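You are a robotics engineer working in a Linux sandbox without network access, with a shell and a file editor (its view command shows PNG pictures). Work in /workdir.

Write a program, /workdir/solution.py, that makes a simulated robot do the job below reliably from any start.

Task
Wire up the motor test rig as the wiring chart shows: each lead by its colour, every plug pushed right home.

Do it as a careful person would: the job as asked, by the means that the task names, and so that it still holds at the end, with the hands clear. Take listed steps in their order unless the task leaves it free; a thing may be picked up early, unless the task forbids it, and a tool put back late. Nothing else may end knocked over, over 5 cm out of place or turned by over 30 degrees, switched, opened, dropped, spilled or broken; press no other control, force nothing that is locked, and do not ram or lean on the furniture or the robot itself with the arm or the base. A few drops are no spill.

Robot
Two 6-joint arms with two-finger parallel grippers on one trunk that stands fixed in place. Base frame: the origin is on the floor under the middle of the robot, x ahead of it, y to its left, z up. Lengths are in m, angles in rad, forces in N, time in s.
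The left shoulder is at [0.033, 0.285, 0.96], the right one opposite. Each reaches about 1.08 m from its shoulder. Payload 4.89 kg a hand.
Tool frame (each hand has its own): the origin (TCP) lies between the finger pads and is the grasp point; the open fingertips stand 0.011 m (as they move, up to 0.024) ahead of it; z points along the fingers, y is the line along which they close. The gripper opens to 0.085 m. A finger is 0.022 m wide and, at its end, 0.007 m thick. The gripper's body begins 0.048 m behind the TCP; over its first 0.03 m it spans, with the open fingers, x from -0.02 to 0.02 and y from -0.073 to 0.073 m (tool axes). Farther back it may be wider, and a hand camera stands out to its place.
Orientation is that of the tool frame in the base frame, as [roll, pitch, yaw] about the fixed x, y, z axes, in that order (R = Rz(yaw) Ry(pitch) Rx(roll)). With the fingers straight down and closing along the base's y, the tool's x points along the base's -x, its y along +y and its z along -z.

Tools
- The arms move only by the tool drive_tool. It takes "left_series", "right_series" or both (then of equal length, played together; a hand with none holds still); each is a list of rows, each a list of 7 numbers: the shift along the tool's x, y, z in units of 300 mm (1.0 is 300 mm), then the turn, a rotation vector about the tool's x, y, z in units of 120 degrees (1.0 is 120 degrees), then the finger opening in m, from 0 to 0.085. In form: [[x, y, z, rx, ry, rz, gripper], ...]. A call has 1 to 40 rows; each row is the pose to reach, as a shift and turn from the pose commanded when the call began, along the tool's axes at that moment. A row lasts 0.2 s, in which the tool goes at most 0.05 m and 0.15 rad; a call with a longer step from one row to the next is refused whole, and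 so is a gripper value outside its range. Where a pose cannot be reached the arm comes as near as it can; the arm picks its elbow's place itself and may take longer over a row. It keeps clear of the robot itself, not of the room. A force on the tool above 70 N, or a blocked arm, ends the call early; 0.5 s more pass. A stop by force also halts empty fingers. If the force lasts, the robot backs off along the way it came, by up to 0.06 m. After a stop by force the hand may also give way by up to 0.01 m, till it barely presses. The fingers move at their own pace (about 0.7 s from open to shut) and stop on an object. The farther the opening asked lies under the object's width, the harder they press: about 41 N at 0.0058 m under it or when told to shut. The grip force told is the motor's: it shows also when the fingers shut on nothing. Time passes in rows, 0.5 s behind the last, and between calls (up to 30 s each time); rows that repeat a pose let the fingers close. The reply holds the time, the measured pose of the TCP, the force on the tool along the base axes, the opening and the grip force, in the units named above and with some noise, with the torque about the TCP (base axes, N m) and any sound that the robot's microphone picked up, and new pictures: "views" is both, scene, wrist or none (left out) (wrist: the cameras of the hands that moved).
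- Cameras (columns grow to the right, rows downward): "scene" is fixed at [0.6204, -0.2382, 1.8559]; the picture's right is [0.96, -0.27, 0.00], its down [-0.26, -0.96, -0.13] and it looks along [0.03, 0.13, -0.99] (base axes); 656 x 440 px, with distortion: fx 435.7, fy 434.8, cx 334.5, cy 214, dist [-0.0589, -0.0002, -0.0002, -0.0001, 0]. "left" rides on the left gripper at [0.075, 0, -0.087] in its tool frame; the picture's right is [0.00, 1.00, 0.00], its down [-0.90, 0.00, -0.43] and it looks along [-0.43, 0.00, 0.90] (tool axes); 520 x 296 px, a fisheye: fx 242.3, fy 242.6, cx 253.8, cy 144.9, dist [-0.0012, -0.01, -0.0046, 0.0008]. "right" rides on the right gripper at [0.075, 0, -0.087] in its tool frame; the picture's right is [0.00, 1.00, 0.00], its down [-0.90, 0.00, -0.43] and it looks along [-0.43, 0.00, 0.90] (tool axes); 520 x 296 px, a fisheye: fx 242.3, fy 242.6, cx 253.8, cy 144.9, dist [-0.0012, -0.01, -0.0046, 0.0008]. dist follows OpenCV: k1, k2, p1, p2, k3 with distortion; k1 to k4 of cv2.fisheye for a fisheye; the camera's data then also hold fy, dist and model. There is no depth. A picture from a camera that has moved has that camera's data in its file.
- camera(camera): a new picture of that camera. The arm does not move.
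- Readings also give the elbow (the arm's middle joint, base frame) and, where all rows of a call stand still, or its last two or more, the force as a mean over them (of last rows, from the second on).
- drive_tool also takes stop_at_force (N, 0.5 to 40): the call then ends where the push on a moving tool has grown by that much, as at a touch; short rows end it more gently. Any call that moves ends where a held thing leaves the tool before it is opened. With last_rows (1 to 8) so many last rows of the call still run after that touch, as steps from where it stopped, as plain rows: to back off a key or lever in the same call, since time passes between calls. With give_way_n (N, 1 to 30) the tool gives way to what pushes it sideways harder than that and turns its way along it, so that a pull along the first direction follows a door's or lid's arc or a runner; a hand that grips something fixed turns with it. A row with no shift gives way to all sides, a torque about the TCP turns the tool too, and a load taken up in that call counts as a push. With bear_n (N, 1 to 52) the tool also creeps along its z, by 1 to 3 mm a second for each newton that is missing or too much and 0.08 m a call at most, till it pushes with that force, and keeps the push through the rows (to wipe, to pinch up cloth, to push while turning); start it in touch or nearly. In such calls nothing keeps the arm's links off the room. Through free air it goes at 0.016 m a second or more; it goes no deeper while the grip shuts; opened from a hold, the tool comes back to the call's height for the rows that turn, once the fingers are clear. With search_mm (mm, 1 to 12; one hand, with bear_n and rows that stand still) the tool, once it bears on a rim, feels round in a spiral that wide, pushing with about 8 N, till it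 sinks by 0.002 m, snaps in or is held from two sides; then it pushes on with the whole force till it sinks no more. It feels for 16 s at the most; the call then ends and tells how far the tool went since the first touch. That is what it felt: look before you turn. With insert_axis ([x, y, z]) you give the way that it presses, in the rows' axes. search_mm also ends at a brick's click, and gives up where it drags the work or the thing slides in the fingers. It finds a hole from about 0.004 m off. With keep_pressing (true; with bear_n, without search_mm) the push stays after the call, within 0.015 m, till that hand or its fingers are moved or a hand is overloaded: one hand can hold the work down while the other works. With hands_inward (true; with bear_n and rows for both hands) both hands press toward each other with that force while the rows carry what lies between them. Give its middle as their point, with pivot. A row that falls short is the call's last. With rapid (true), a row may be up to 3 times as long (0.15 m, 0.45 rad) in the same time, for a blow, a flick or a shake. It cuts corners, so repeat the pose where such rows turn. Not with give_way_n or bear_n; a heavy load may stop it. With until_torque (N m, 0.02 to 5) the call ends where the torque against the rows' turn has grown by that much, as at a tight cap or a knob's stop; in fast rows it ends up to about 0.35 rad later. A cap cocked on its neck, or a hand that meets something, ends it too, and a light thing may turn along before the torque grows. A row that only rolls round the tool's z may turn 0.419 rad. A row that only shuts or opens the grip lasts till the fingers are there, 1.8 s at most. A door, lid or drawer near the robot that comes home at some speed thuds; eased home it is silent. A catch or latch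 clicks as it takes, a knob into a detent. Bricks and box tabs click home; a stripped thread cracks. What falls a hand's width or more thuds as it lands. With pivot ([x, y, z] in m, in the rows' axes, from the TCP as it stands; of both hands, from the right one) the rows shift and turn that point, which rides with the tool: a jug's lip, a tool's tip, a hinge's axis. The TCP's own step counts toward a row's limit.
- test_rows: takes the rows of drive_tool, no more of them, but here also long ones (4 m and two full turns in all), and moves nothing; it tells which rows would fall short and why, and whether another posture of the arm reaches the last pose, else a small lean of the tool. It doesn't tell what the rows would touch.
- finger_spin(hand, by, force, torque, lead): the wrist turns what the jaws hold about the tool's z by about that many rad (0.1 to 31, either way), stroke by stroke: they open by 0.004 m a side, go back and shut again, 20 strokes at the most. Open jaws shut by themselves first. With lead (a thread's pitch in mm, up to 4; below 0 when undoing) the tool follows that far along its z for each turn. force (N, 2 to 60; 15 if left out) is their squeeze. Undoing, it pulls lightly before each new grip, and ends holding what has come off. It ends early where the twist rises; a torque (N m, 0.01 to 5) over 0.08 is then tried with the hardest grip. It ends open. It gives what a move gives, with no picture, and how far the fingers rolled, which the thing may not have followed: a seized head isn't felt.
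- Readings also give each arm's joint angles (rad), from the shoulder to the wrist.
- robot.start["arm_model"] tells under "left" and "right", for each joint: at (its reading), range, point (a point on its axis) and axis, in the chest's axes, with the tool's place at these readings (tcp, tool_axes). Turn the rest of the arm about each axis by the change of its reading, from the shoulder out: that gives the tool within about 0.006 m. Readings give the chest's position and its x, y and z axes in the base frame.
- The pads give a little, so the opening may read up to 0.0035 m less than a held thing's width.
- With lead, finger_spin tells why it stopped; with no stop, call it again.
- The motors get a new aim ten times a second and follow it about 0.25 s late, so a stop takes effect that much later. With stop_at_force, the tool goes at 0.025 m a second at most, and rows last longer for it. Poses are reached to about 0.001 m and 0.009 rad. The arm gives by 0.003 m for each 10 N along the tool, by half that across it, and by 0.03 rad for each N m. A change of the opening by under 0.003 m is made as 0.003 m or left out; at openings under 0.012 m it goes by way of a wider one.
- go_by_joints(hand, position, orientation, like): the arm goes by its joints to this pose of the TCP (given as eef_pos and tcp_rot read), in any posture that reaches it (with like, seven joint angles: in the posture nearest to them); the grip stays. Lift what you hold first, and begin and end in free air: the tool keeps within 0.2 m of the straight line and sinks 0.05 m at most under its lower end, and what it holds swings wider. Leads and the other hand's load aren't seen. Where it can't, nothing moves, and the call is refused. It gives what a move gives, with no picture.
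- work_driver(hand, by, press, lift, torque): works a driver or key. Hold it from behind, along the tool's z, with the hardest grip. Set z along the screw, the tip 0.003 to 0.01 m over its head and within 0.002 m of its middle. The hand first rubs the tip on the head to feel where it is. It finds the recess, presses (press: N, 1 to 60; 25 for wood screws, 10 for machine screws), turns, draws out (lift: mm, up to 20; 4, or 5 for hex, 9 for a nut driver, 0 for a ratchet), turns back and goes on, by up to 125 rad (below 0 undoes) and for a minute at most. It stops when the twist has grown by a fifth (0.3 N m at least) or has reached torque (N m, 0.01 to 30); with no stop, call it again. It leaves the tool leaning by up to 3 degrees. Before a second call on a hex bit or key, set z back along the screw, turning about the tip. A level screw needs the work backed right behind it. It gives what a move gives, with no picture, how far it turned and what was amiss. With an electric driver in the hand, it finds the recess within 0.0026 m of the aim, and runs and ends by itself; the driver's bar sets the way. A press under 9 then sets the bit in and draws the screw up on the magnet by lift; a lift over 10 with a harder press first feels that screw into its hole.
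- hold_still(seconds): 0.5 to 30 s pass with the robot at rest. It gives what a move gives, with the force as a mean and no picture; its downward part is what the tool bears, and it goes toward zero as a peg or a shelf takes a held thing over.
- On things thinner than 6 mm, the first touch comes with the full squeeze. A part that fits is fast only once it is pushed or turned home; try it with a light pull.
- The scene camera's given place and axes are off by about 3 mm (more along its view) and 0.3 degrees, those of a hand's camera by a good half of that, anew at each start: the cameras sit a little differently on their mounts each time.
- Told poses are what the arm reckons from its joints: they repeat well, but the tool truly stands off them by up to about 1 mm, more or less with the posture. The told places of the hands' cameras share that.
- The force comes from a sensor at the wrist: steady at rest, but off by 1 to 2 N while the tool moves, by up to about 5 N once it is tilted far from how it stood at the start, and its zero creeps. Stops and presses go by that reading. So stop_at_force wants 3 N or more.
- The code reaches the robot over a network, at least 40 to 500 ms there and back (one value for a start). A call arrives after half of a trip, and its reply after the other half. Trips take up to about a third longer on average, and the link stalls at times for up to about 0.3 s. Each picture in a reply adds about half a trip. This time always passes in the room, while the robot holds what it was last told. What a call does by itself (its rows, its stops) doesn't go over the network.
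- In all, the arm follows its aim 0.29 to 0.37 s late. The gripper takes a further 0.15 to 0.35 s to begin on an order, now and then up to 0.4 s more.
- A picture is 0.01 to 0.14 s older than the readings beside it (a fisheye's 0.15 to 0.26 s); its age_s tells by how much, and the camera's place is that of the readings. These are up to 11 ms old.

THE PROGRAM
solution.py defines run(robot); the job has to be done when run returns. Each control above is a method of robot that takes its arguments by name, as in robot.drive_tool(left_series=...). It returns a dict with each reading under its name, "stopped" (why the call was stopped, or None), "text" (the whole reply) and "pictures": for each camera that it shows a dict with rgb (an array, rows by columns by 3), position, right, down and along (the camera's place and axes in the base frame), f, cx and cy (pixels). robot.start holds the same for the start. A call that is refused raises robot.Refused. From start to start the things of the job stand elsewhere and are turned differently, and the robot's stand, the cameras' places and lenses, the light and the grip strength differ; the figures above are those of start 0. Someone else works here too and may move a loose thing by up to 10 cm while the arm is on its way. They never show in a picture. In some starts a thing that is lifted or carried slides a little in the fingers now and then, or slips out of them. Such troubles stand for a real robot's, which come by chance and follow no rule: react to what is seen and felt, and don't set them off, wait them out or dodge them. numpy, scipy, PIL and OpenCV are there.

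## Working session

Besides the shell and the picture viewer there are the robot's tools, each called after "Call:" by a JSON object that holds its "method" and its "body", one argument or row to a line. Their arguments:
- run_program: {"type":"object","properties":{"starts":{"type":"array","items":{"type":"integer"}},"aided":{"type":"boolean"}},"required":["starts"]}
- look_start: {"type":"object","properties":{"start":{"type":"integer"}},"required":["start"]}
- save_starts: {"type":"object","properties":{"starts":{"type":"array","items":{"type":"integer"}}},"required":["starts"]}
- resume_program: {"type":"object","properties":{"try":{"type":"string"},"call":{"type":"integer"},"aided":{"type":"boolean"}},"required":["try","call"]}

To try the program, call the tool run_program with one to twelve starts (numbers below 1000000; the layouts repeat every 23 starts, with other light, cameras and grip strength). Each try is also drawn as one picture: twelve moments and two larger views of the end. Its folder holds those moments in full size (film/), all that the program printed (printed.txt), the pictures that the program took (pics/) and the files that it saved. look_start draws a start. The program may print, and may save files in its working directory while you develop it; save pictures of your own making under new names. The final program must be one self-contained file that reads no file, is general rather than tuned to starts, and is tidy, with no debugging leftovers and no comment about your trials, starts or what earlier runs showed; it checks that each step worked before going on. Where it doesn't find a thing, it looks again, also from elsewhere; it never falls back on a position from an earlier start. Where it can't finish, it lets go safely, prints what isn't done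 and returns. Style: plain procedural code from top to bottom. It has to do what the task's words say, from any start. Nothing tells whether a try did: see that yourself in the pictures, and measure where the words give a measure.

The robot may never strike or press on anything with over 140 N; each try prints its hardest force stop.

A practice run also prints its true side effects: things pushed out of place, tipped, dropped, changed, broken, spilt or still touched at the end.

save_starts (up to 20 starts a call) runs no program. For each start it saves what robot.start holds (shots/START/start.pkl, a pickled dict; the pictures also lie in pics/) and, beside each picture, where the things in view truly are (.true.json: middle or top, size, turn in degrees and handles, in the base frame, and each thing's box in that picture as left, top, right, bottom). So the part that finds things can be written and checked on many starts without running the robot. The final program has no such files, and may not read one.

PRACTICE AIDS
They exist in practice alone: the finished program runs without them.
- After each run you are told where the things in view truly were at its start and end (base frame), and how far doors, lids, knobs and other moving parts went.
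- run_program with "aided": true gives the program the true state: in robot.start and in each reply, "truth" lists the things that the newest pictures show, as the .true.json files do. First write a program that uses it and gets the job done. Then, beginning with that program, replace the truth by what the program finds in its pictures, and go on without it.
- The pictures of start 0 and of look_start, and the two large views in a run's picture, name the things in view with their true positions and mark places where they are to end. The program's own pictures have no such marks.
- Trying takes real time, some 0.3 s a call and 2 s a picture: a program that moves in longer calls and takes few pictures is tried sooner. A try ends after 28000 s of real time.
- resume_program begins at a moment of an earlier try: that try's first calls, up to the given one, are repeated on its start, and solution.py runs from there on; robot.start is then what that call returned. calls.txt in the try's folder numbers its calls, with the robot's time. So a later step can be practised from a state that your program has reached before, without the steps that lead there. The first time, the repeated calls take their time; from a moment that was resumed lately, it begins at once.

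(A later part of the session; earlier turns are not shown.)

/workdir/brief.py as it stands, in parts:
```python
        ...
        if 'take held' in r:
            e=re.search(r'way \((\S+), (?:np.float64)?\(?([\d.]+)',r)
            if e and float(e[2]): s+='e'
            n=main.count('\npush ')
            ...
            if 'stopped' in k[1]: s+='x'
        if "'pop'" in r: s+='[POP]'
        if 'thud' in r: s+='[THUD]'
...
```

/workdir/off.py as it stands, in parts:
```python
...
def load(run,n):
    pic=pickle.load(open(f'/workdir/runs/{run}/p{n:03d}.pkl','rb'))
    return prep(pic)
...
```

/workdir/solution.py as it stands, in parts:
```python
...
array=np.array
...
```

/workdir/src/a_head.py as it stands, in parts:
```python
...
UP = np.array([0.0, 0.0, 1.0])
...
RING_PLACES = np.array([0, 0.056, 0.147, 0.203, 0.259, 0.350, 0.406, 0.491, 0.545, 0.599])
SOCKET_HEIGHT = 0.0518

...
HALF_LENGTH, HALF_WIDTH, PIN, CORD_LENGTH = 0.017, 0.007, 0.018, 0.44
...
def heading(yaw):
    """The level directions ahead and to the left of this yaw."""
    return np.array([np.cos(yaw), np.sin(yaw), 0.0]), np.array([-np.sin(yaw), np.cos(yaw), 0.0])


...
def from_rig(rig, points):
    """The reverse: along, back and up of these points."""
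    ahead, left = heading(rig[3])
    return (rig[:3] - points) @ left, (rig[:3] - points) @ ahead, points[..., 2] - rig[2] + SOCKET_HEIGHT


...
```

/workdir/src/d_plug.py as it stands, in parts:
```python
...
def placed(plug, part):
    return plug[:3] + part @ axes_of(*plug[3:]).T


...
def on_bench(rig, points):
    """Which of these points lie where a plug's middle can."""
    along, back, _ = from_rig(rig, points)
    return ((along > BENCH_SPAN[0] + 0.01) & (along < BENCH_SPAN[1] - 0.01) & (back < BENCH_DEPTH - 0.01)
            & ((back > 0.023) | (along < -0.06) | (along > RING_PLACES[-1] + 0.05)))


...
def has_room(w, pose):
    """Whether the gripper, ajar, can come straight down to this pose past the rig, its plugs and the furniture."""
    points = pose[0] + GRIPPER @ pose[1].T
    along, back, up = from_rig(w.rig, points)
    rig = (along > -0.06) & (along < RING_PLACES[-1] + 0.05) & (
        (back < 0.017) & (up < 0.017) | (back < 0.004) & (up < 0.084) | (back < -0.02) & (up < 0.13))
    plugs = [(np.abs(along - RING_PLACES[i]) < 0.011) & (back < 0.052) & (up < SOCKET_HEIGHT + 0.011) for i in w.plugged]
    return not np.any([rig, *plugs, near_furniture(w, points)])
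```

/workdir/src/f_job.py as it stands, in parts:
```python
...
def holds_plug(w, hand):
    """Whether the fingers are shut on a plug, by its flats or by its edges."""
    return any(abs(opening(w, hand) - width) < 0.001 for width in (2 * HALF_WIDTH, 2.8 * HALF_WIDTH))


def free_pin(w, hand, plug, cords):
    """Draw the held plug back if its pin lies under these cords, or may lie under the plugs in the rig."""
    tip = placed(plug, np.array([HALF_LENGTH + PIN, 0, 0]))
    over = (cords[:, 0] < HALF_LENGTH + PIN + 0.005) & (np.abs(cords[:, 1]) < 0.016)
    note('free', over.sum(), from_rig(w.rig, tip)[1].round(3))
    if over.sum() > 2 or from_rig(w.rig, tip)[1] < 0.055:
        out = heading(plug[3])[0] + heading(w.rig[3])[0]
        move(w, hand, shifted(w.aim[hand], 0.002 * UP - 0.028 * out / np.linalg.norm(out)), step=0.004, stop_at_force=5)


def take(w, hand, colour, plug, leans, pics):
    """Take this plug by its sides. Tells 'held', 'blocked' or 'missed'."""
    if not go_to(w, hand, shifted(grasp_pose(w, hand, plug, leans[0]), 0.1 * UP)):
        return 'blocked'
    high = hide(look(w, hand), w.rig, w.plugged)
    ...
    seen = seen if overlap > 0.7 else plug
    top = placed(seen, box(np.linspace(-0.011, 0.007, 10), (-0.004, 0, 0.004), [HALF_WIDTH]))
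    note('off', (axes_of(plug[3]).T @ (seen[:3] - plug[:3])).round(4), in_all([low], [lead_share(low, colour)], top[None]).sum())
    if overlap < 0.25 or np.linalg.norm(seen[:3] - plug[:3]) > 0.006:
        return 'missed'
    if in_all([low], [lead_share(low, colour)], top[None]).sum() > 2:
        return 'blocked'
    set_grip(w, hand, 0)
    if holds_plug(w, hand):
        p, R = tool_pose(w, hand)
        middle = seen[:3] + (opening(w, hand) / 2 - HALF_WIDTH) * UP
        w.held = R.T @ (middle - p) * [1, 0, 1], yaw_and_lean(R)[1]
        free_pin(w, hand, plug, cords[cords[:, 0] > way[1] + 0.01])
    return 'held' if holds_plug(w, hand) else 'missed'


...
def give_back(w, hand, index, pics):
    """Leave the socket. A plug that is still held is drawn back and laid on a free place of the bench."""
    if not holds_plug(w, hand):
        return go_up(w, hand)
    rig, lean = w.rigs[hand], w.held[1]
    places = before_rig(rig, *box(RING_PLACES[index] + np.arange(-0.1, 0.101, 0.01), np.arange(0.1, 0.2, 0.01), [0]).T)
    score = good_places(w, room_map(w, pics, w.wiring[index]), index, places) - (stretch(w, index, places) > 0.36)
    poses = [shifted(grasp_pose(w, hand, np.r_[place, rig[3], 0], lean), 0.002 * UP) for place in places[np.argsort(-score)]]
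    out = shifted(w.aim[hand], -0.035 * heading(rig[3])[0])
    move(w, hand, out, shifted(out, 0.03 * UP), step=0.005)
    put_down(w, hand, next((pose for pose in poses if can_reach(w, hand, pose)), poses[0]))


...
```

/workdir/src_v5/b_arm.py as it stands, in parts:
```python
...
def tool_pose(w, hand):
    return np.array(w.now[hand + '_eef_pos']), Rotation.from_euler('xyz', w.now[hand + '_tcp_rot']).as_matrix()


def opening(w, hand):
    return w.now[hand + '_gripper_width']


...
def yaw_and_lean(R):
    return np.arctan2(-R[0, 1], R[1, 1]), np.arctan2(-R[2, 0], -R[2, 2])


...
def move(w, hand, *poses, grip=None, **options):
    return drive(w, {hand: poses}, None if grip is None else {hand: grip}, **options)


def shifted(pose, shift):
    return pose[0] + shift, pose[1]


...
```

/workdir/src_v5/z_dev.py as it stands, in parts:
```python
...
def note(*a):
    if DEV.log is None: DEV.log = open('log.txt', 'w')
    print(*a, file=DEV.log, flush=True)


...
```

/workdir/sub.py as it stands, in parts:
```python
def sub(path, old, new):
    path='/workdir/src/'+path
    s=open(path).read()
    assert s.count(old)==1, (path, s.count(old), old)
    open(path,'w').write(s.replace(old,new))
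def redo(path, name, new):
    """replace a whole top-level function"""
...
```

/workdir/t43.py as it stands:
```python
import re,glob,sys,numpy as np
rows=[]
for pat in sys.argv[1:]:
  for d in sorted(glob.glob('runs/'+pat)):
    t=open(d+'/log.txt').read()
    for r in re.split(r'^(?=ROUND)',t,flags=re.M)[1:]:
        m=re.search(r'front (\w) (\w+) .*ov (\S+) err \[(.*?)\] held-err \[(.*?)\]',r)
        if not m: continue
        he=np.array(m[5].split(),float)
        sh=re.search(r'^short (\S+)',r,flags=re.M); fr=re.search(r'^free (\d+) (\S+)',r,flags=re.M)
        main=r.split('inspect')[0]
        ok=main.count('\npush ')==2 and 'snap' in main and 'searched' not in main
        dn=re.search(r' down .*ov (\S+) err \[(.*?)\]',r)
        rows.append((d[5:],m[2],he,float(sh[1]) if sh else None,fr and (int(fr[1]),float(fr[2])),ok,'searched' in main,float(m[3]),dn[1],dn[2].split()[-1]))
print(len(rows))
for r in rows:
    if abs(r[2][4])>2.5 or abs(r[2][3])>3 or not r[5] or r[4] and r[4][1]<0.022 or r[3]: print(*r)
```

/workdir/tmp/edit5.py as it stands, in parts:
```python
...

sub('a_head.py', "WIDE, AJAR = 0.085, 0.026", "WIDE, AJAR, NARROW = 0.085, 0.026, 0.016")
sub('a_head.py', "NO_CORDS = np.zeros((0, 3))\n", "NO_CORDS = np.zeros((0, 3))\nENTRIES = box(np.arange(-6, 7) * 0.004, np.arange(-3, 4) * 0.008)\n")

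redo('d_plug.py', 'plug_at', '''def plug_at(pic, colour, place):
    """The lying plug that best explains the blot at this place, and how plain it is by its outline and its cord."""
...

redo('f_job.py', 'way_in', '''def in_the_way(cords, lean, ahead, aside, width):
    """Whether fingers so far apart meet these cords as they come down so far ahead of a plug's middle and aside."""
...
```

```bash
cd /workdir && python3 - <<'E'
from sub import sub, redo
redo('f_job.py','free_pin','''
def free_pin(w, hand, plug, cords):
    """Draw the held plug back if its pin lies under these cords, or may lie under the plugs in the rig.

    Tells whether it is held level; it is not if its pin has lain on the rig's base board.
    """
    along, back, _ = from_rig(w.rig, placed(plug, np.array([HALF_LENGTH + PIN, 0, 0])))
    over = (cords[:, 0] < HALF_LENGTH + PIN + 0.005) & (np.abs(cords[:, 1]) < 0.016)
    note('free', over.sum(), back.round(3))
    if over.sum() > 2 or back < 0.055:
        out = heading(plug[3])[0] + heading(w.rig[3])[0]
        move(w, hand, shifted(w.aim[hand], 0.002 * UP - 0.028 * out / np.linalg.norm(out)), step=0.004, stop_at_force=5)
    return not (back < 0.012 and BOARD_SPAN[0] < along < BOARD_SPAN[1])
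''')
sub('f_job.py','''    if holds_plug(w, hand):
        p, R = tool_pose(w, hand)
        middle = seen[:3] + (opening(w, hand) / 2 - HALF_WIDTH) * UP
        w.held = R.T @ (middle - p) * [1, 0, 1], yaw_and_lean(R)[1]
        free_pin(w, hand, plug, cords[cords[:, 0] > way[1] + 0.01])
    return 'held' if holds_plug(w, hand) else 'missed'
''','''    if not holds_plug(w, hand):
        return 'missed'
    p, R = tool_pose(w, hand)
    middle = seen[:3] + (opening(w, hand) / 2 - HALF_WIDTH) * UP
    w.held = R.T @ (middle - p) * [1, 0, 1], yaw_and_lean(R)[1]
    level = free_pin(w, hand, plug, cords[cords[:, 0] > way[1] + 0.01])
    return 'held' if level and holds_plug(w, hand) else 'missed'
''')
sub('a_head.py','SOCKET_HEIGHT = 0.0518','SOCKET_HEIGHT, BOARD_SPAN = 0.0518, (-0.06, 0.65)')
sub('d_plug.py','(along < -0.06) | (along > RING_PLACES[-1] + 0.05)','(along < BOARD_SPAN[0]) | (along > BOARD_SPAN[1])')
sub('d_plug.py','(along > -0.06) & (along < RING_PLACES[-1] + 0.05)','(along > BOARD_SPAN[0]) & (along < BOARD_SPAN[1])')
E
python3 - <<'E'
import re
s=open('/workdir/brief.py').read()
s=s.replace(r'''e=re.search(r'way \((\S+), (?:np.float64)?\(?([\d.]+)',r)
            if e and float(e[2]): s+='e' '''.strip(),r'''e=re.search(r'way \[(.*?)\]',r); e=[float(x) for x in e[1].split(',')]
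            s+='p' if e[3] else 'e' if e[1] else '' '''.strip())
s=s.replace("        if \"'pop'\" in r","        if '\\nhaul' in r: s+='[HAUL]'\n        if '\\nturn' in r: s+='[TURN]'\n        if 'inspect' in r: s+='(%d repush)'%r.split('inspect',1)[1].count('\\npush')\n        if \"'pop'\" in r")
open('/workdir/brief.py','w').write(s)
E
python3 brief.py '015_*' | cut -c1-200; ./build.sh; rm -rf src_v6; cp -r src src_v6
```

```text
015_start141 L3 11 3k 4g 9g 8k 5y 6b 2r 1r 0y:reachT 0y 7b(1 repush)
015_start145 L7 12 0y 3k 4g 6b 9g:reachT 7b 9g:blkT 9gp 8k 5y 2r 1r(1 repush)
015_start146 L8 11 3k 4g 6b 9gp 8k 0y 5y:reachT 5y 2r 1r 7b(0 repush)
015_start147 L9 10 0y 3k 4g 9g 8k 5y 2r 1r 6b 7b(0 repush)
015_start148 L10 11 3k 4g 6b 9gp 7b 8kp 0y 5y 2r:reachT 2r 1r(0 repush)
015_start149 L11 10 3k 4g 6b 9g 8ke 0y 5y 2r 1r 7b(0 repush)
015_start151 L13 11 3k 4g 6b 9g 8k 0y 5y 7b:reachT 1r 2r 7b(0 repush)
015_start153 L15 10 3k 4g 6b 9g 8ke 5y 2r 0y 1r 7b(3 repush)
015_start155 L17 15 3k 4g 9g 8k 0y 5y:reachT 5y 2r 1r 6b 7b:reachT 7b(5 repush) -- -- --(1 repush)
015_start156 L18 30 5y 3k 0y:reachT 2r 0y 4g 9g 8k:reachT 6b:reachT 6b 1r:reachT 1r 7b:reachT 7b -- -- --T(0 repush) -- -- --(0 repush) -- -- --Tx(0 repush) -- -- --Tx(0 repush) -- -- --Tx(0 repush) -
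015_start158 L20 13 0y 2r 9g 8k 3kS 5y 4g 3keS 3k 1r 6b:reachT 6be 7b(0 repush)
015_start159 L21 10 3k 4gp 6b 7b 9ge 8k 0y 5y 2r 1r(0 repush)
```

Call:
{"method": "run_program", "body": {
  "starts": [161,162,163,165,166,167,173,175,177,180,183,179],
  "aided": true
}}

```text
start 161: the program ran to its end; ended at 520 s after 258 calls; force stops 0; side effects: none; picture: runs/019_start161/film.png
truly, at the start (base frame, m): red lead middle [0.614, 0.117, 0.742]; red plug middle [0.713, 0.205, 0.747], turned -64.0 degrees; red plug middle [0.744, 0.14, 0.747], turned -64.0 degrees; yellow lead middle [0.677, -0.08, 0.743]; yellow plug middle [0.77, 0.013, 0.747], turned -61.0 degrees; yellow plug middle [0.806, -0.049, 0.747], turned -60.0 degrees; black lead middle [0.678, -0.165, 0.744]; black plug middle [0.81, -0.172, 0.747], turned -109.0 degrees; black plug middle [0.786, -0.24, 0.747], turned -109.0 degrees; green lead middle [0.559, -0.318, 0.737]; green plug middle [0.678, -0.262, 0.747], turned -80.0 degrees; green plug middle [0.69, -0.333, 0.747], turned -80.0 degrees; blue lead middle [0.613, -0.43, 0.742]; blue plug middle [0.745, -0.433, 0.747], turned -107.0 degrees; blue plug middle [0.723, -0.502, 0.747], turned -107.0 degrees
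truly, at the end (base frame, m): red lead middle [0.731, 0.044, 0.763]; red plug middle [0.854, 0.092, 0.792], turned -90.0 degrees; red plug middle [0.854, 0.001, 0.792], turned -90.0 degrees; yellow lead middle [0.769, -0.026, 0.76]; yellow plug middle [0.854, 0.148, 0.792], turned -90.0 degrees; yellow plug middle [0.854, -0.202, 0.792], turned -90.0 degrees; black lead middle [0.765, -0.225, 0.76]; black plug middle [0.854, -0.055, 0.792], turned -90.0 degrees; black plug middle [0.854, -0.397, 0.792], turned -90.0 degrees; green lead middle [0.762, -0.281, 0.761]; green plug middle [0.854, -0.111, 0.792], turned -90.0 degrees; green plug middle [0.854, -0.451, 0.792], turned -90.0 degrees; blue lead middle [0.73, -0.3, 0.763]; blue plug middle [0.854, -0.258, 0.792], turned -90.0 degrees; blue plug middle [0.854, -0.343, 0.792], turned -90.0 degrees
truly, parts that move: radio tuning knob turns from 0 (shut) to 270 (open) degrees: 0 at the start, 0 to 0 on the way, 0 at the end
All ten plugs are home.

start 162: the program ran to its end; ended at 847 s after 413 calls; force stops 0; side effects: none; picture: runs/019_start162/film.png
truly, at the start (base frame, m): red lead middle [0.605, 0.198, 0.745]; red plug middle [0.732, 0.228, 0.747], turned -92.0 degrees; red plug middle [0.732, 0.156, 0.747], turned -89.0 degrees; yellow lead middle [0.678, 0.137, 0.746]; yellow plug middle [0.809, 0.159, 0.747], turned -96.0 degrees; yellow plug middle [0.801, 0.088, 0.747], turned -97.0 degrees; black lead middle [0.665, 0.078, 0.743]; black plug middle [0.788, 0.031, 0.747], turned -127.0 degrees; black plug middle [0.744, -0.026, 0.747], turned -127.0 degrees; green lead middle [0.637, -0.268, 0.743]; green plug middle [0.74, -0.19, 0.747], turned -65.0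 degrees; green plug middle [0.771, -0.256, 0.747], turned -65.0 degrees; blue lead middle [0.583, -0.421, 0.74]; blue plug middle [0.688, -0.342, 0.747], turned -69.0 degrees; blue plug middle [0.714, -0.41, 0.747], turned -69.0 degrees
truly, at the end (base frame, m): red lead middle [0.762, 0.092, 0.765]; red plug middle [0.854, 0.192, 0.792], turned -90.0 degrees; red plug middle [0.854, 0.101, 0.792], turned -90.0 degrees; yellow lead middle [0.761, 0.075, 0.765]; yellow plug middle [0.854, 0.248, 0.792], turned -90.0 degrees; yellow plug middle [0.854, -0.102, 0.792], turned -91.0 degrees; black lead middle [0.768, -0.12, 0.763]; black plug middle [0.854, 0.045, 0.792], turned -90.0 degrees; black plug middle [0.854, -0.297, 0.792], turned -90.0 degrees; green lead middle [0.762, -0.179, 0.763]; green plug middle [0.854, -0.011, 0.792], turned -90.0 degrees; green plug middle [0.854, -0.351, 0.792], turned -90.0 degrees; blue lead middle [0.733, -0.202, 0.763]; blue plug middle [0.854, -0.158, 0.792], turned -90.0 degrees; blue plug middle [0.854, -0.243, 0.792], turned -90.0 degrees
truly, parts that move: radio tuning knob turns from 0 (shut) to 270 (open) degrees: 0 at the start, 0 to 0 on the way, 0 at the end
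All ten plugs are home.

start 163: the program ran to its end; ended at 489 s after 243 calls; force stops 0; side effects: none; picture: runs/019_start163/film.png
truly, at the start (base frame, m): red lead middle [0.588, 0.255, 0.741]; red plug middle [0.69, 0.338, 0.747], turned -67.0 degrees; red plug middle [0.719, 0.272, 0.747], turned -67.0 degrees; yellow lead middle [0.64, 0.027, 0.743]; yellow plug middle [0.749, 0.102, 0.747], turned -71.0 degrees; yellow plug middle [0.772, 0.034, 0.747], turned -73.0 degrees; black lead middle [0.636, -0.075, 0.744]; black plug middle [0.763, -0.036, 0.747], turned -87.0 degrees; black plug middle [0.764, -0.108, 0.747], turned -89.0 degrees; green lead middle [0.657, -0.248, 0.743]; green plug middle [0.753, -0.157, 0.747], turned -62.0 degrees; green plug middle [0.786, -0.221, 0.747], turned -62.0 degrees; blue lead middle [0.634, -0.467, 0.743]; blue plug middle [0.744, -0.395, 0.747], turned -73.0 degrees; blue plug middle [0.766, -0.464, 0.747], turned -73.0 degrees
truly, at the end (base frame, m): red lead middle [0.731, 0.144, 0.763]; red plug middle [0.854, 0.192, 0.792], turned -90.0 degrees; red plug middle [0.854, 0.101, 0.792], turned -90.0 degrees; yellow lead middle [0.767, 0.074, 0.762]; yellow plug middle [0.854, 0.248, 0.792], turned -90.0 degrees; yellow plug middle [0.854, -0.102, 0.792], turned -90.0 degrees; black lead middle [0.764, -0.126, 0.761]; black plug middle [0.854, 0.045, 0.792], turned -90.0 degrees; black plug middle [0.854, -0.297, 0.792], turned -90.0 degrees; green lead middle [0.761, -0.181, 0.762]; green plug middle [0.854, -0.011, 0.792], turned -90.0 degrees; green plug middle [0.854, -0.351, 0.792], turned -90.0 degrees; blue lead middle [0.731, -0.198, 0.763]; blue plug middle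 [0.854, -0.158, 0.792], turned -90.0 degrees; blue plug middle [0.854, -0.243, 0.792], turned -90.0 degrees; wiring chart middle [1.131, -0.098, 0.873], turned -89.0 degrees
truly, parts that move: radio tuning knob turns from 0 (shut) to 270 (open) degrees: 0 at the start, 0 to 0 on the way, 0 at the end
All ten plugs are home.

start 165: the program ran to its end; ended at 594 s after 317 calls; force stops 0; side effects: none; picture: runs/019_start165/film.png
truly, at the start (base frame, m): red lead middle [0.606, 0.386, 0.742]; red plug middle [0.732, 0.346, 0.747], turned -123.0 degrees; red plug middle [0.692, 0.286, 0.747], turned -123.0 degrees; yellow lead middle [0.679, 0.154, 0.743]; yellow plug middle [0.811, 0.159, 0.747], turned -104.0 degrees; yellow plug middle [0.794, 0.089, 0.747], turned -104.0 degrees; black lead middle [0.663, -0.074, 0.743]; black plug middle [0.764, 0.004, 0.747], turned -71.0 degrees; black plug middle [0.8, -0.064, 0.747], turned -70.0 degrees; green lead middle [0.633, -0.09, 0.743]; green plug middle [0.754, -0.143, 0.747], turned -125.0 degrees; green plug middle [0.711, -0.199, 0.747], turned -127.0 degrees; blue lead middle [0.643, -0.31, 0.743]; blue plug middle [0.774, -0.293, 0.747], turned -99.0 degrees; blue plug middle [0.763, -0.364, 0.747], turned -99.0 degrees
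truly, at the end (base frame, m): red lead middle [0.731, 0.144, 0.763]; red plug middle [0.854, 0.192, 0.792], turned -90.0 degrees; red plug middle [0.854, 0.101, 0.792], turned -90.0 degrees; yellow lead middle [0.764, 0.073, 0.768]; yellow plug middle [0.854, 0.248, 0.792], turned -90.0 degrees; yellow plug middle [0.854, -0.102, 0.792], turned -90.0 degrees; black lead middle [0.759, -0.126, 0.768]; black plug middle [0.854, 0.045, 0.792], turned -90.0 degrees; black plug middle [0.854, -0.297, 0.792], turned -90.0 degrees; green lead middle [0.76, -0.179, 0.765]; green plug middle [0.854, -0.011, 0.792], turned -90.0 degrees; green plug middle [0.854, -0.351, 0.792], turned -90.0 degrees; blue lead middle [0.733, -0.203, 0.759]; blue plug middle [0.854, -0.158, 0.792], turned -90.0 degrees; blue plug middle [0.854, -0.243, 0.792], turned -90.0 degrees
truly, parts that move: radio tuning knob turns from 0 (shut) to 270 (open) degrees: 0 at the start, 0 to 0 on the way, 0 at the end
All ten plugs are home.

start 166: the program ran to its end; ended at 788 s after 404 calls; force stops 0; side effects: none; picture: runs/019_start166/film.png
truly, at the start (base frame, m): red lead middle [0.56, 0.277, 0.736]; red plug middle [0.684, 0.32, 0.747], turned -87.0 degrees; red plug middle [0.688, 0.248, 0.747], turned -87.0 degrees; yellow lead middle [0.654, 0.026, 0.744]; yellow plug middle [0.759, 0.108, 0.747], turned -65.0 degrees; yellow plug middle [0.785, 0.038, 0.747], turned -68.0 degrees; black lead middle [0.672, -0.099, 0.745]; black plug middle [0.788, -0.04, 0.747], turned -80.0 degrees; black plug middle [0.805, -0.111, 0.747], turned -79.0 degrees; green lead middle [0.67, -0.203, 0.743]; green plug middle [0.802, -0.207, 0.747], turned -108.0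 degrees; green plug middle [0.78, -0.276, 0.747], turned -108.0 degrees; blue lead middle [0.71, -0.496, 0.743]; blue plug middle [0.822, -0.426, 0.747], turned -74.0 degrees; blue plug middle [0.842, -0.495, 0.747], turned -74.0 degrees
truly, at the end (base frame, m): red lead middle [0.732, 0.143, 0.761]; red plug middle [0.854, 0.192, 0.792], turned -90.0 degrees; red plug middle [0.854, 0.101, 0.792], turned -90.0 degrees; yellow lead middle [0.763, 0.072, 0.765]; yellow plug middle [0.854, 0.248, 0.792], turned -89.0 degrees; yellow plug middle [0.854, -0.102, 0.792], turned -90.0 degrees; black lead middle [0.767, -0.129, 0.761]; black plug middle [0.854, 0.045, 0.792], turned -90.0 degrees; black plug middle [0.854, -0.297, 0.792], turned -90.0 degrees; green lead middle [0.762, -0.181, 0.76]; green plug middle [0.854, -0.011, 0.792], turned -90.0 degrees; green plug middle [0.854, -0.351, 0.792], turned -90.0 degrees; blue lead middle [0.749, -0.19, 0.766]; blue plug middle [0.854, -0.243, 0.792], turned -90.0 degrees; blue plug middle [0.854, -0.158, 0.792], turned -90.0 degrees
truly, parts that move: radio tuning knob turns from 0 (shut) to 270 (open) degrees: 0 at the start, 0 to 0 on the way, 0 at the end
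All ten plugs are home.

start 167: the program ran to its end; ended at 396 s after 207 calls; force stops 0; side effects: none; picture: runs/019_start167/film.png
truly, at the start (base frame, m): red lead middle [0.61, 0.235, 0.742]; red plug middle [0.717, 0.312, 0.747], turned -70.0 degrees; red plug middle [0.741, 0.244, 0.747], turned -70.0 degrees; yellow lead middle [0.634, 0.012, 0.743]; yellow plug middle [0.722, 0.11, 0.747], turned -58.0 degrees; yellow plug middle [0.76, 0.049, 0.747], turned -58.0 degrees; black lead middle [0.63, -0.048, 0.744]; black plug middle [0.755, -0.004, 0.747], turned -87.0 degrees; black plug middle [0.759, -0.076, 0.747], turned -87.0 degrees; green lead middle [0.588, -0.234, 0.741]; green plug middle [0.694, -0.155, 0.747], turned -69.0 degrees; green plug middle [0.719, -0.222, 0.747], turned -69.0 degrees; blue lead middle [0.67, -0.383, 0.743]; blue plug middle [0.8, -0.409, 0.747], turned -117.0 degrees; blue plug middle [0.766, -0.473, 0.747], turned -117.0 degrees
truly, at the end (base frame, m): red lead middle [0.731, 0.143, 0.763]; red plug middle [0.854, 0.192, 0.792], turned -90.0 degrees; red plug middle [0.854, 0.101, 0.792], turned -90.0 degrees; yellow lead middle [0.767, 0.073, 0.762]; yellow plug middle [0.854, 0.248, 0.792], turned -90.0 degrees; yellow plug middle [0.854, -0.102, 0.792], turned -90.0 degrees; black lead middle [0.765, -0.126, 0.759]; black plug middle [0.854, 0.045, 0.792], turned -90.0 degrees; black plug middle [0.854, -0.297, 0.792], turned -90.0 degrees; green lead middle [0.761, -0.181, 0.763]; green plug middle [0.854, -0.011, 0.792], turned -90.0 degrees; green plug middle [0.854, -0.351, 0.792], turned -90.0 degrees; blue lead middle [0.731, -0.198, 0.763]; blue plug middle [0.854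, -0.158, 0.792], turned -90.0 degrees; blue plug middle [0.854, -0.243, 0.792], turned -90.0 degrees
truly, parts that move: radio tuning knob turns from 0 (shut) to 270 (open) degrees: 0 at the start, 0 to 0 on the way, 0 at the end
All ten plugs are home.

start 173: the program ran to its end; ended at 519 s after 268 calls; force stops 0; side effects: none; picture: runs/019_start173/film.png
truly, at the start (base frame, m): red lead middle [0.611, 0.324, 0.742]; red plug middle [0.742, 0.337, 0.747], turned -100.0 degrees; red plug middle [0.729, 0.266, 0.747], turned -100.0 degrees; yellow lead middle [0.66, 0.007, 0.743]; yellow plug middle [0.736, 0.114, 0.747], turned -51.0 degrees; yellow plug middle [0.781, 0.058, 0.747], turned -50.0 degrees; black lead middle [0.649, -0.125, 0.744]; black plug middle [0.753, -0.043, 0.747], turned -67.0 degrees; black plug middle [0.78, -0.111, 0.747], turned -68.0 degrees; green lead middle [0.671, -0.284, 0.743]; green plug middle [0.791, -0.23, 0.747], turned -81.0 degrees; green plug middle [0.802, -0.301, 0.747], turned -81.0 degrees; blue lead middle [0.731, -0.422, 0.743]; blue plug middle [0.862, -0.432, 0.747], turned -110.0 degrees; blue plug middle [0.837, -0.5, 0.747], turned -110.0 degrees
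truly, at the end (base frame, m): red lead middle [0.731, 0.144, 0.763]; red plug middle [0.854, 0.192, 0.792], turned -90.0 degrees; red plug middle [0.854, 0.101, 0.792], turned -90.0 degrees; yellow lead middle [0.768, 0.074, 0.762]; yellow plug middle [0.854, 0.248, 0.792], turned -90.0 degrees; yellow plug middle [0.854, -0.102, 0.792], turned -90.0 degrees; black lead middle [0.765, -0.126, 0.759]; black plug middle [0.854, 0.045, 0.792], turned -90.0 degrees; black plug middle [0.854, -0.297, 0.792], turned -90.0 degrees; green lead middle [0.762, -0.181, 0.762]; green plug middle [0.854, -0.011, 0.792], turned -90.0 degrees; green plug middle [0.854, -0.351, 0.792], turned -90.0 degrees; blue lead middle [0.731, -0.197, 0.763]; blue plug middle [0.854, -0.158, 0.792], turned -90.0 degrees; blue plug middle [0.854, -0.243, 0.792], turned -90.0 degrees
truly, parts that move: radio tuning knob turns from 0 (shut) to 270 (open) degrees: 0 at the start, 0 to 0 on the way, 0 at the end
All ten plugs are home.

start 175: the program ran to its end; ended at 837 s after 380 calls; force stops 0; side effects: none; picture: runs/019_start175/film.png
truly, at the start (base frame, m): red lead middle [0.68, 0.301, 0.743]; red plug middle [0.811, 0.284, 0.747], turned -114.0 degrees; red plug middle [0.782, 0.217, 0.747], turned -114.0 degrees; yellow lead middle [0.659, 0.112, 0.743]; yellow plug middle [0.775, 0.171, 0.747], turned -78.0 degrees; yellow plug middle [0.791, 0.101, 0.747], turned -84.0 degrees; black lead middle [0.634, -0.02, 0.745]; black plug middle [0.761, 0.016, 0.747], turned -88.0 degrees; black plug middle [0.761, -0.059, 0.747], turned -91.0 degrees; green lead middle [0.612, -0.167, 0.742]; green plug middle [0.74, -0.198, 0.747], turned -116.0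 degrees; green plug middle [0.704, -0.26, 0.747], turned -121.0 degrees; blue lead middle [0.691, -0.561, 0.743]; blue plug middle [0.768, -0.454, 0.747], turned -52.0 degrees; blue plug middle [0.813, -0.511, 0.747], turned -52.0 degrees
truly, at the end (base frame, m): red lead middle [0.731, 0.093, 0.763]; red plug middle [0.854, 0.142, 0.792], turned -90.0 degrees; red plug middle [0.854, 0.051, 0.792], turned -90.0 degrees; yellow lead middle [0.766, 0.023, 0.764]; yellow plug middle [0.854, 0.198, 0.792], turned -90.0 degrees; yellow plug middle [0.854, -0.152, 0.792], turned -90.0 degrees; black lead middle [0.763, -0.176, 0.761]; black plug middle [0.854, -0.005, 0.792], turned -90.0 degrees; black plug middle [0.854, -0.347, 0.792], turned -90.0 degrees; green lead middle [0.764, -0.231, 0.759]; green plug middle [0.854, -0.061, 0.792], turned -90.0 degrees; green plug middle [0.854, -0.401, 0.792], turned -90.0 degrees; blue lead middle [0.731, -0.248, 0.763]; blue plug middle [0.854, -0.208, 0.792], turned -90.0 degrees; blue plug middle [0.854, -0.293, 0.792], turned -90.0 degrees
truly, parts that move: radio tuning knob turns from 0 (shut) to 270 (open) degrees: 0 at the start, 0 to 0 on the way, 0 at the end
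All ten plugs are home.

start 177: the program ran to its end; ended at 508 s after 238 calls; force stops 0; side effects: none; picture: runs/019_start177/film.png
truly, at the start (base frame, m): red lead middle [0.597, 0.189, 0.743]; red plug middle [0.689, 0.284, 0.747], turned -60.0 degrees; red plug middle [0.724, 0.221, 0.747], turned -59.0 degrees; yellow lead middle [0.648, 0.091, 0.744]; yellow plug middle [0.762, 0.159, 0.747], turned -76.0 degrees; yellow plug middle [0.78, 0.089, 0.747], turned -76.0 degrees; black lead middle [0.666, -0.083, 0.743]; black plug middle [0.797, -0.099, 0.747], turned -113.0 degrees; black plug middle [0.769, -0.166, 0.747], turned -113.0 degrees; green lead middle [0.675, -0.245, 0.743]; green plug middle [0.807, -0.237, 0.747], turned -102.0 degrees; green plug middle [0.791, -0.308, 0.747], turned -102.0 degrees; blue lead middle [0.615, -0.536, 0.742]; blue plug middle [0.712, -0.447, 0.747], turned -63.0 degrees; blue plug middle [0.744, -0.511, 0.747], turned -63.0 degrees
truly, at the end (base frame, m): red lead middle [0.731, 0.098, 0.762]; red plug middle [0.854, 0.142, 0.792], turned -90.0 degrees; red plug middle [0.854, 0.051, 0.792], turned -90.0 degrees; yellow lead middle [0.761, 0.023, 0.771]; yellow plug middle [0.854, 0.198, 0.792], turned -90.0 degrees; yellow plug middle [0.854, -0.152, 0.792], turned -90.0 degrees; black lead middle [0.764, -0.175, 0.761]; black plug middle [0.854, -0.005, 0.792], turned -90.0 degrees; black plug middle [0.854, -0.347, 0.792], turned -90.0 degrees; green lead middle [0.763, -0.231, 0.76]; green plug middle [0.854, -0.061, 0.792], turned -90.0 degrees; green plug middle [0.854, -0.401, 0.792], turned -90.0 degrees; blue lead middle [0.731, -0.248, 0.763]; blue plug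 middle [0.854, -0.208, 0.792], turned -90.0 degrees; blue plug middle [0.854, -0.293, 0.792], turned -90.0 degrees; radio tuning knob middle [0.531, 0.651, 0.906], turned to 0.0 degrees (shut 0.0, open 270.0)
truly, parts that move: radio tuning knob turns from 0 (shut) to 270 (open) degrees: 0 at the start, 0 to 0 on the way, 0 at the end
All ten plugs are home.

start 180: the program ran to its end; ended at 460 s after 243 calls; force stops 0; side effects: none; picture: runs/019_start180/film.png
truly, at the start (base frame, m): red lead middle [0.67, 0.266, 0.743]; red plug middle [0.795, 0.306, 0.747], turned -88.0 degrees; red plug middle [0.798, 0.234, 0.747], turned -87.0 degrees; yellow lead middle [0.664, 0.164, 0.744]; yellow plug middle [0.796, 0.155, 0.747], turned -110.0 degrees; yellow plug middle [0.771, 0.088, 0.747], turned -111.0 degrees; black lead middle [0.671, -0.057, 0.743]; black plug middle [0.792, -0.001, 0.747], turned -81.0 degrees; black plug middle [0.8, -0.074, 0.747], turned -81.0 degrees; green lead middle [0.662, -0.205, 0.744]; green plug middle [0.792, -0.226, 0.747], turned -114.0 degrees; green plug middle [0.761, -0.291, 0.747], turned -115.0 degrees; blue lead middle [0.609, -0.542, 0.742]; blue plug middle [0.685, -0.434, 0.747], turned -51.0 degrees; blue plug middle [0.73, -0.49, 0.747], turned -51.0 degrees
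truly, at the end (base frame, m): red lead middle [0.733, 0.094, 0.76]; red plug middle [0.854, 0.142, 0.792], turned -90.0 degrees; red plug middle [0.854, 0.051, 0.792], turned -90.0 degrees; yellow lead middle [0.764, 0.022, 0.766]; yellow plug middle [0.854, 0.198, 0.792], turned -90.0 degrees; yellow plug middle [0.854, -0.152, 0.792], turned -90.0 degrees; black lead middle [0.766, -0.177, 0.759]; black plug middle [0.854, -0.005, 0.792], turned -90.0 degrees; black plug middle [0.854, -0.347, 0.792], turned -90.0 degrees; green lead middle [0.763, -0.231, 0.761]; green plug middle [0.854, -0.061, 0.792], turned -90.0 degrees; green plug middle [0.854, -0.401, 0.792], turned -90.0 degrees; blue lead middle [0.731, -0.249, 0.763]; blue plug middle [0.854, -0.208, 0.792], turned -90.0 degrees; blue plug middle [0.854, -0.293, 0.792], turned -90.0 degrees; radio tuning knob middle [0.531, 0.651, 0.906], turned to 0.0 degrees (shut 0.0, open 270.0)
truly, parts that move: radio tuning knob turns from 0 (shut) to 270 (open) degrees: 0 at the start, 0 to 0 on the way, 0 at the end
All ten plugs are home.

start 183: the program ran to its end; ended at 567 s after 319 calls; force stops 0; side effects: none; picture: runs/019_start183/film.png
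truly, at the start (base frame, m): red lead middle [0.66, 0.285, 0.743]; red plug middle [0.791, 0.278, 0.747], turned -109.0 degrees; red plug middle [0.768, 0.21, 0.747], turned -109.0 degrees; yellow lead middle [0.634, 0.129, 0.743]; yellow plug middle [0.766, 0.121, 0.747], turned -109.0 degrees; yellow plug middle [0.742, 0.053, 0.747], turned -109.0 degrees; black lead middle [0.64, -0.154, 0.743]; black plug middle [0.744, -0.06, 0.747], turned -63.0 degrees; black plug middle [0.777, -0.124, 0.747], turned -63.0 degrees; green lead middle [0.584, -0.187, 0.741]; green plug middle [0.714, -0.212, 0.747], turned -117.0 degrees; green plug middle [0.681, -0.276, 0.747], turned -117.0 degrees; blue lead middle [0.663, -0.479, 0.743]; blue plug middle [0.793, -0.455, 0.747], turned -95.0 degrees; blue plug middle [0.786, -0.526, 0.747], turned -95.0 degrees
truly, at the end (base frame, m): red lead middle [0.731, 0.093, 0.763]; red plug middle [0.854, 0.142, 0.792], turned -90.0 degrees; red plug middle [0.854, 0.051, 0.792], turned -90.0 degrees; yellow lead middle [0.765, 0.023, 0.766]; yellow plug middle [0.854, 0.198, 0.792], turned -90.0 degrees; yellow plug middle [0.854, -0.152, 0.792], turned -90.0 degrees; black lead middle [0.758, -0.176, 0.761]; black plug middle [0.854, -0.005, 0.792], turned -90.0 degrees; black plug middle [0.854, -0.347, 0.792], turned -90.0 degrees; green lead middle [0.765, -0.23, 0.759]; green plug middle [0.854, -0.061, 0.792], turned -90.0 degrees; green plug middle [0.854, -0.401, 0.792], turned -90.0 degrees; blue lead middle [0.731, -0.248, 0.763]; blue plug middle [0.854, -0.208, 0.792], turned -90.0 degrees; blue plug middle [0.854, -0.293, 0.792], turned -90.0 degrees
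All ten plugs are home.

start 179: the program ran to its end; ended at 534 s after 268 calls; force stops 0; side effects: none; picture: runs/019_start179/film.png
truly, at the start (base frame, m): red lead middle [0.689, 0.3, 0.743]; red plug middle [0.82, 0.311, 0.747], turned -101.0 degrees; red plug middle [0.806, 0.241, 0.747], turned -101.0 degrees; yellow lead middle [0.675, 0.024, 0.743]; yellow plug middle [0.805, 0.047, 0.747], turned -96.0 degrees; yellow plug middle [0.798, -0.025, 0.747], turned -96.0 degrees; black lead middle [0.672, -0.142, 0.743]; black plug middle [0.801, -0.117, 0.747], turned -95.0 degrees; black plug middle [0.795, -0.189, 0.747], turned -95.0 degrees; green lead middle [0.656, -0.343, 0.743]; green plug middle [0.761, -0.263, 0.747], turned -69.0 degrees; green plug middle [0.787, -0.33, 0.747], turned -69.0 degrees; blue lead middle [0.713, -0.582, 0.742]; blue plug middle [0.805, -0.483, 0.747], turned -51.0 degrees; blue plug middle [0.85, -0.539, 0.747], turned -51.0 degrees
truly, at the end (base frame, m): red lead middle [0.731, 0.093, 0.763]; red plug middle [0.854, 0.142, 0.792], turned -90.0 degrees; red plug middle [0.854, 0.051, 0.792], turned -90.0 degrees; yellow lead middle [0.766, 0.023, 0.763]; yellow plug middle [0.854, 0.198, 0.792], turned -90.0 degrees; yellow plug middle [0.854, -0.152, 0.792], turned -90.0 degrees; black lead middle [0.764, -0.176, 0.759]; black plug middle [0.854, -0.005, 0.792], turned -90.0 degrees; black plug middle [0.854, -0.347, 0.792], turned -90.0 degrees; green lead middle [0.764, -0.232, 0.761]; green plug middle [0.854, -0.061, 0.792], turned -90.0 degrees; green plug middle [0.854, -0.401, 0.792], turned -90.0 degrees; blue lead middle [0.738, -0.249, 0.766]; blue plug middle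 [0.854, -0.293, 0.792], turned -90.0 degrees; blue plug middle [0.854, -0.208, 0.792], turned -90.0 degrees
All ten plugs are home.
```

```bash
cd /workdir; python3 brief.py '019_*' | cut -c1-300; python3 t43.py '019_*' | cut -c1-150
```

```text
019_start161 L0 12 8k 5y 3k:reachT 0y 2r 3k 1r 9g 4g 7b:blkT 6b 7b(0 repush)
019_start162 L1 15 9g 8k 2rp 5y:blkT 1r 5y:blkT 3k 0y:reachT 0y 5y:reachT 7b 5ye 5y 4ge 6be(3 repush)
019_start163 L2 10 9g 8k 5y 3k 0y 2r 1r 4gp 6b 7b(1 repush)
019_start165 L4 10 3k 4g 6b 7b 9g 8k 0y 5y 2r 1r(6 repush)
019_start166 L5 13 9g 8k 5y 3k:reachT 2r 0y 3k:blkT 3k 4g 1r 6b:reachT 7b 6b(7 repush)
019_start167 L6 10 9g 8k 5y 3k 0y 2r 4g 1r 6b 7b(0 repush)
019_start173 L12 11 9g 8k 5y 3k 0y 2r 1r 4g 6b:reachT 6b 7b(2 repush)
019_start175 L14 13 9g 8k 4g 3k 0y 5y 2r 1r:reachT 6b:cordsT 1r 6b 7b:reachT 7b(5 repush)
019_start177 L16 10 9g 8k 3k 4g 5y 2r!p3S 0y 1r 6b 7b(0 repush)
019_start179 L18 13 5y 3k 0y:reachT 0y 2r 1r:reachT 4g 1r 9g 8k 6b:reachT 7b 6b(0 repush)
019_start180 L19 12 9g 8k 3k 0y 4g:miss 4g 5y 6b 2r:reachT 7b 2re 1r(0 repush)
019_start183 L22 11 3k 4g 9g 8k 5y 2r 0y 1r:reachT 1rS 6b 7b(4 repush)
121
019_start162 red [-2.1  0.  -0.5 -0.8 -0. ] 0.0038 (83, 0.106) True False 0.96 0.92 0.
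019_start162 yellow [-2.6 -0.5  0.5  0.2 -5.2] 0.0 (0, 0.061) True False 0.93 0.90 -5.9
019_start162 yellow [ 0.4 -0.5 -0.2 -0.2 -3.9] 0.0 (19, 0.121) True False 0.94 0.92 -4.
019_start165 black [ 0.5 -0.4 -0.8  0.3 -1.9] 0.0 (0, 0.012) True False 0.75 0.78 -2.2
019_start166 blue [-1.5  0.   1.  -0.1  0. ] 0.0 (0, 0.005) True False 0.96 0.91 -0.
019_start173 green [ 0.1 -0.3  0.   0.   5.1] 0.0 (0, 0.044) True False 0.96 0.87 -0.1
019_start177 yellow [-1.9 -0.2 -0.3 -0.4  3.1] 0.0 (0, 0.058) True False 0.97 0.93 0.
019_start177 red [-0.6  0.2  0.2 -0.  -1.2] 0.0 (0, 0.129) False True 0.95 0.90 -0.1
019_start177 blue [-1.7 -0.2 -0.5 -0.1  2.9] 0.0 (0, 0.111) True False 0.98 0.92 -0.1
019_start179 blue [-1.9  1.2  0.5 -0.1 -0.2] 0.0 (0, -0.01) True False 0.97 0.95 -0.
019_start183 black [-1.1 -0.5  1.3  0.2 -2.8] 0.0 (6, 0.024) True False 0.83 0.77 -3.1
019_start183 red [-1.2 -0.3  0.3  0.  -0.1] 0.0 (0, 0.111) False True 0.93 0.89 -0.1
```

```bash
cd /workdir && cat > t44.py <<'E'
import re,glob,sys,pickle,numpy as np
for pat in sys.argv[1:]:
  for d in sorted(glob.glob('runs/'+pat)):
    t=open(d+'/log.txt').read(); out=[]
    for m in re.finditer(r'p(\d+) inspect (\d) (\S+) (\S+) (\w) (\w+) .*',t):
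        if m[3]=='None' or float(m[3])>=float(m[4]):
            p=pickle.load(open(f'{d}/p{m[1]}.pkl','rb'))
            y=p['rig'][1]-[0,0.056,0.147,0.203,0.259,0.350,0.406,0.491,0.545,0.599][int(m[2])]
            x=[q['centre'][0] for q in p['truth'] if q['name'].endswith('plug') and abs(q['centre'][1]-y)<0.01 and q['centre'][2]>0.78]
            out.append(f"{m[2]}{m[6][:3]} "+('None' if m[3]=='None' else f"{float(m[3])*1000:.1f}")+f"/{float(m[4])*1000-0.6:.1f} {x}".replace('-1000.6','-'))
    print(d[5:],' | '.join(out))
E
python3 t44.py '019_*' '015_*'| cut -c1-330; awk '/^ROUND 5 /,/^ROUND 6 /' runs/019_start177/log.txt | cut -c1-210 | tail -22
```

```text
019_start161 
019_start162 8bla -2.1/- [0.854] | 8bla -2.0/- [0.854] | 8bla -2.0/- [0.854]
019_start163 3bla -2.5/-3.2 [0.854]
019_start165 3bla -0.2/- [0.854] | 8bla -1.1/- [0.854] | 3bla -0.9/- [0.854] | 8bla -0.8/- [0.854] | 3bla -0.2/- [0.854] | 8bla -1.2/- [0.854]
019_start166 3bla -3.6/-4.6 [0.854] | 8bla -1.1/- [0.854] | 3bla -2.1/- [0.854] | 5yel 0.8/0.0 [0.854] | 8bla -1.2/- [0.854] | 3bla -2.3/- [0.854] | 8bla None/-2.7 [0.854] | 8bla -1.4/- [0.854]
019_start167 
019_start173 1red -0.7/-1.4 [0.854] | 3bla -2.2/-2.9 [0.854]
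019_start175 3bla -1.7/-2.8 [0.854] | 8bla -1.5/- [0.854] | 8bla -2.3/- [0.854] | 1red -0.1/-0.7 [0.854] | 8bla None/-2.7 [0.854] | 8bla -1.8/- [0.854]
019_start177 
019_start179 
019_start180 
019_start183 8bla -1.1/-2.1 [0.854] | 9gre 0.1/-1.0 [0.854] | 8bla -0.6/-2.1 [0.854] | 8bla -0.9/-2.3 [0.854]
015_start141 8bla -1.2/-2.0 [0.854]
015_start145 3bla -2.3/-2.9 [0.854]
015_start146 
015_start147 
015_start148 
015_start149 
015_start151 
015_start153 3bla -2.5/-3.3 [0.854] | 7blu 0.1/-1.0 [0.854] | 0yel 0.4/-0.4 [0.854]
015_start155 2red 0.7/-0.3 [0.854] | 3bla -1.4/-3.1 [0.854] | 8bla -1.6/- [0.854] | 5yel 0.6/-0.1 [0.854] | 3bla None/-3.3 [0.854] | 3bla -1.3/- [0.854] | 8bla -0.6/- [0.854]
015_start156 8bla None/- [] | 8bla None/- [] | 8bla None/- [] | 8bla None/- [] | 8bla None/- [] | 8bla None/- [] | 8bla None/- [] | 8bla None/- [] | 8bla None/- [] | 8bla None/- [] | 8bla None/- [] | 8bla None/- [] | 8bla None/- [] | 8bla None/- [] | 8bla None/- []
015_start158 
015_start159 
      c120 t261.3 l [0.831 0.05  0.813] e[11.2  0.5  0.9] r[22. 18.  3.] F[-2. -1. -0.] w0.0140 stopped in row 3 (left hand): it sank and bears again, or is held from two sides; the comm
searched 13.4 [-1.5 -0.6 -0.1]
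      c121 t263.8 l [0.833 0.051 0.813] e[-14.9   0.3  -0.5] r[-17.   7.   2.] F[ 2.  1. -0.] w0.0140 stopped in row 9 (left hand): the force on the tool changed by as much as was asked; the c
push 0.0306 34 False depth 15.5 [ 1.8  0.8 -0.5] set()
      c122 t265.5 l [0.833 0.051 0.812] e[-3.4  0.  -0.2] r[-1. -5.  1.] F[-8.  2.  1.] w0.0140 
      c123 t267.8 l [0.833 0.051 0.812] e[-3.4  0.  -0.2] r[-1. -5.  1.] F[-0.  0. -0.] w0.0255 
      c124 t269.9 l [0.835 0.05  0.873] e[-1.3 -0.8  0.4] r[-1. -5.  1.] F[-1. -0. -0.] w0.0255 
  p044 gap 0.0035437110535119845 l red [ 0.844  0.05   0.792 -0.     0.   ] ov 0.00 err [ 4.  -1.1 -0.1 -0.   0. ]
      c126 t272.1 l [0.831 0.049 0.864] e[-1.5 -0.8  0.5] r[-2. -8. -1.] F[-0. -1.  0.] w0.0255 r [ 0.53  -0.401  1.068] e[-0.8  1.  -2. ] r[-0.  2. -2.] F[-0.  0. -0.] w0.0853 
      c127 t273.6 l [0.832 0.05  0.863] e[-0.2  0.2 -0.3] r[ 2. -1. -1.] F[-0.  0. -0.] w0.0255 
      c128 t275.1 l [0.832 0.05  0.833] e[-0.2  0.  -0. ] r[ 2. -1. -1.] F[-1.  0.  0.] w0.0255 
      c129 t277.7 l [0.833 0.05  0.813] e[ 0.   0.1 -0.2] r[ 2. -1. -1.] F[-0. -0. -0.] w0.0255 
      c130 t279.6 l [0.832 0.051 0.813] e[-0.1  0.8 -0.3] r[-3.  4.  3.] F[-1.  1. -0.] w0.0140 
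      TEXT ['heard: snap'] 'snap'
      c131 t283.1 l [0.838 0.051 0.813] e[-15.7   0.9  -0.1] r[ 5. 18.  3.] F[-4.  2.  1.] w0.0140 stopped in row 14 (left hand): the force on the tool changed by as much as was asked; the 
push 0.03509999999999999 40 False depth 19.2 [-4.5  2.3  1.2] {'snap'}
      c132 t284.7 l [0.838 0.051 0.813] e[-3.1  0.  -0.2] r[-2. -4.  4.] F[-13.   4.   2.] w0.0140 
      c133 t287.2 l [0.838 0.051 0.813] e[-3.1  0.1 -0.1] r[-2. -2.  4.] F[-0. -0. -0.] w0.0260 
      c134 t289.3 l [0.84  0.051 0.872] e[-0.2 -0.1 -0.8] r[-11. -18.  -6.] F[-1. -0. -0.] w0.0260 
  p045 gap -0.0004004995156312932 l red [ 0.844  0.05   0.792 -0.     0.   ] ov 0.00 err [-1.  -1.1 -0.2 -0.   1. ]
      c136 t292.5 l [0.729 0.099 1.007] e[-2.2  1.3 -3.3] r[ -8. -16.  -3.] F[-1.  0. -1.] w0.0848 r [ 0.73  -0.301  1.008] e[-0.3  0.8 -2.3] r[-1.  1. -2.] F[ 1. -0. -0.] w0.0853 
ROUND 6 missing set() tries {9: 1, 8: 1, 3: 1, 4: 1, 5: 1, 2: 1}
```

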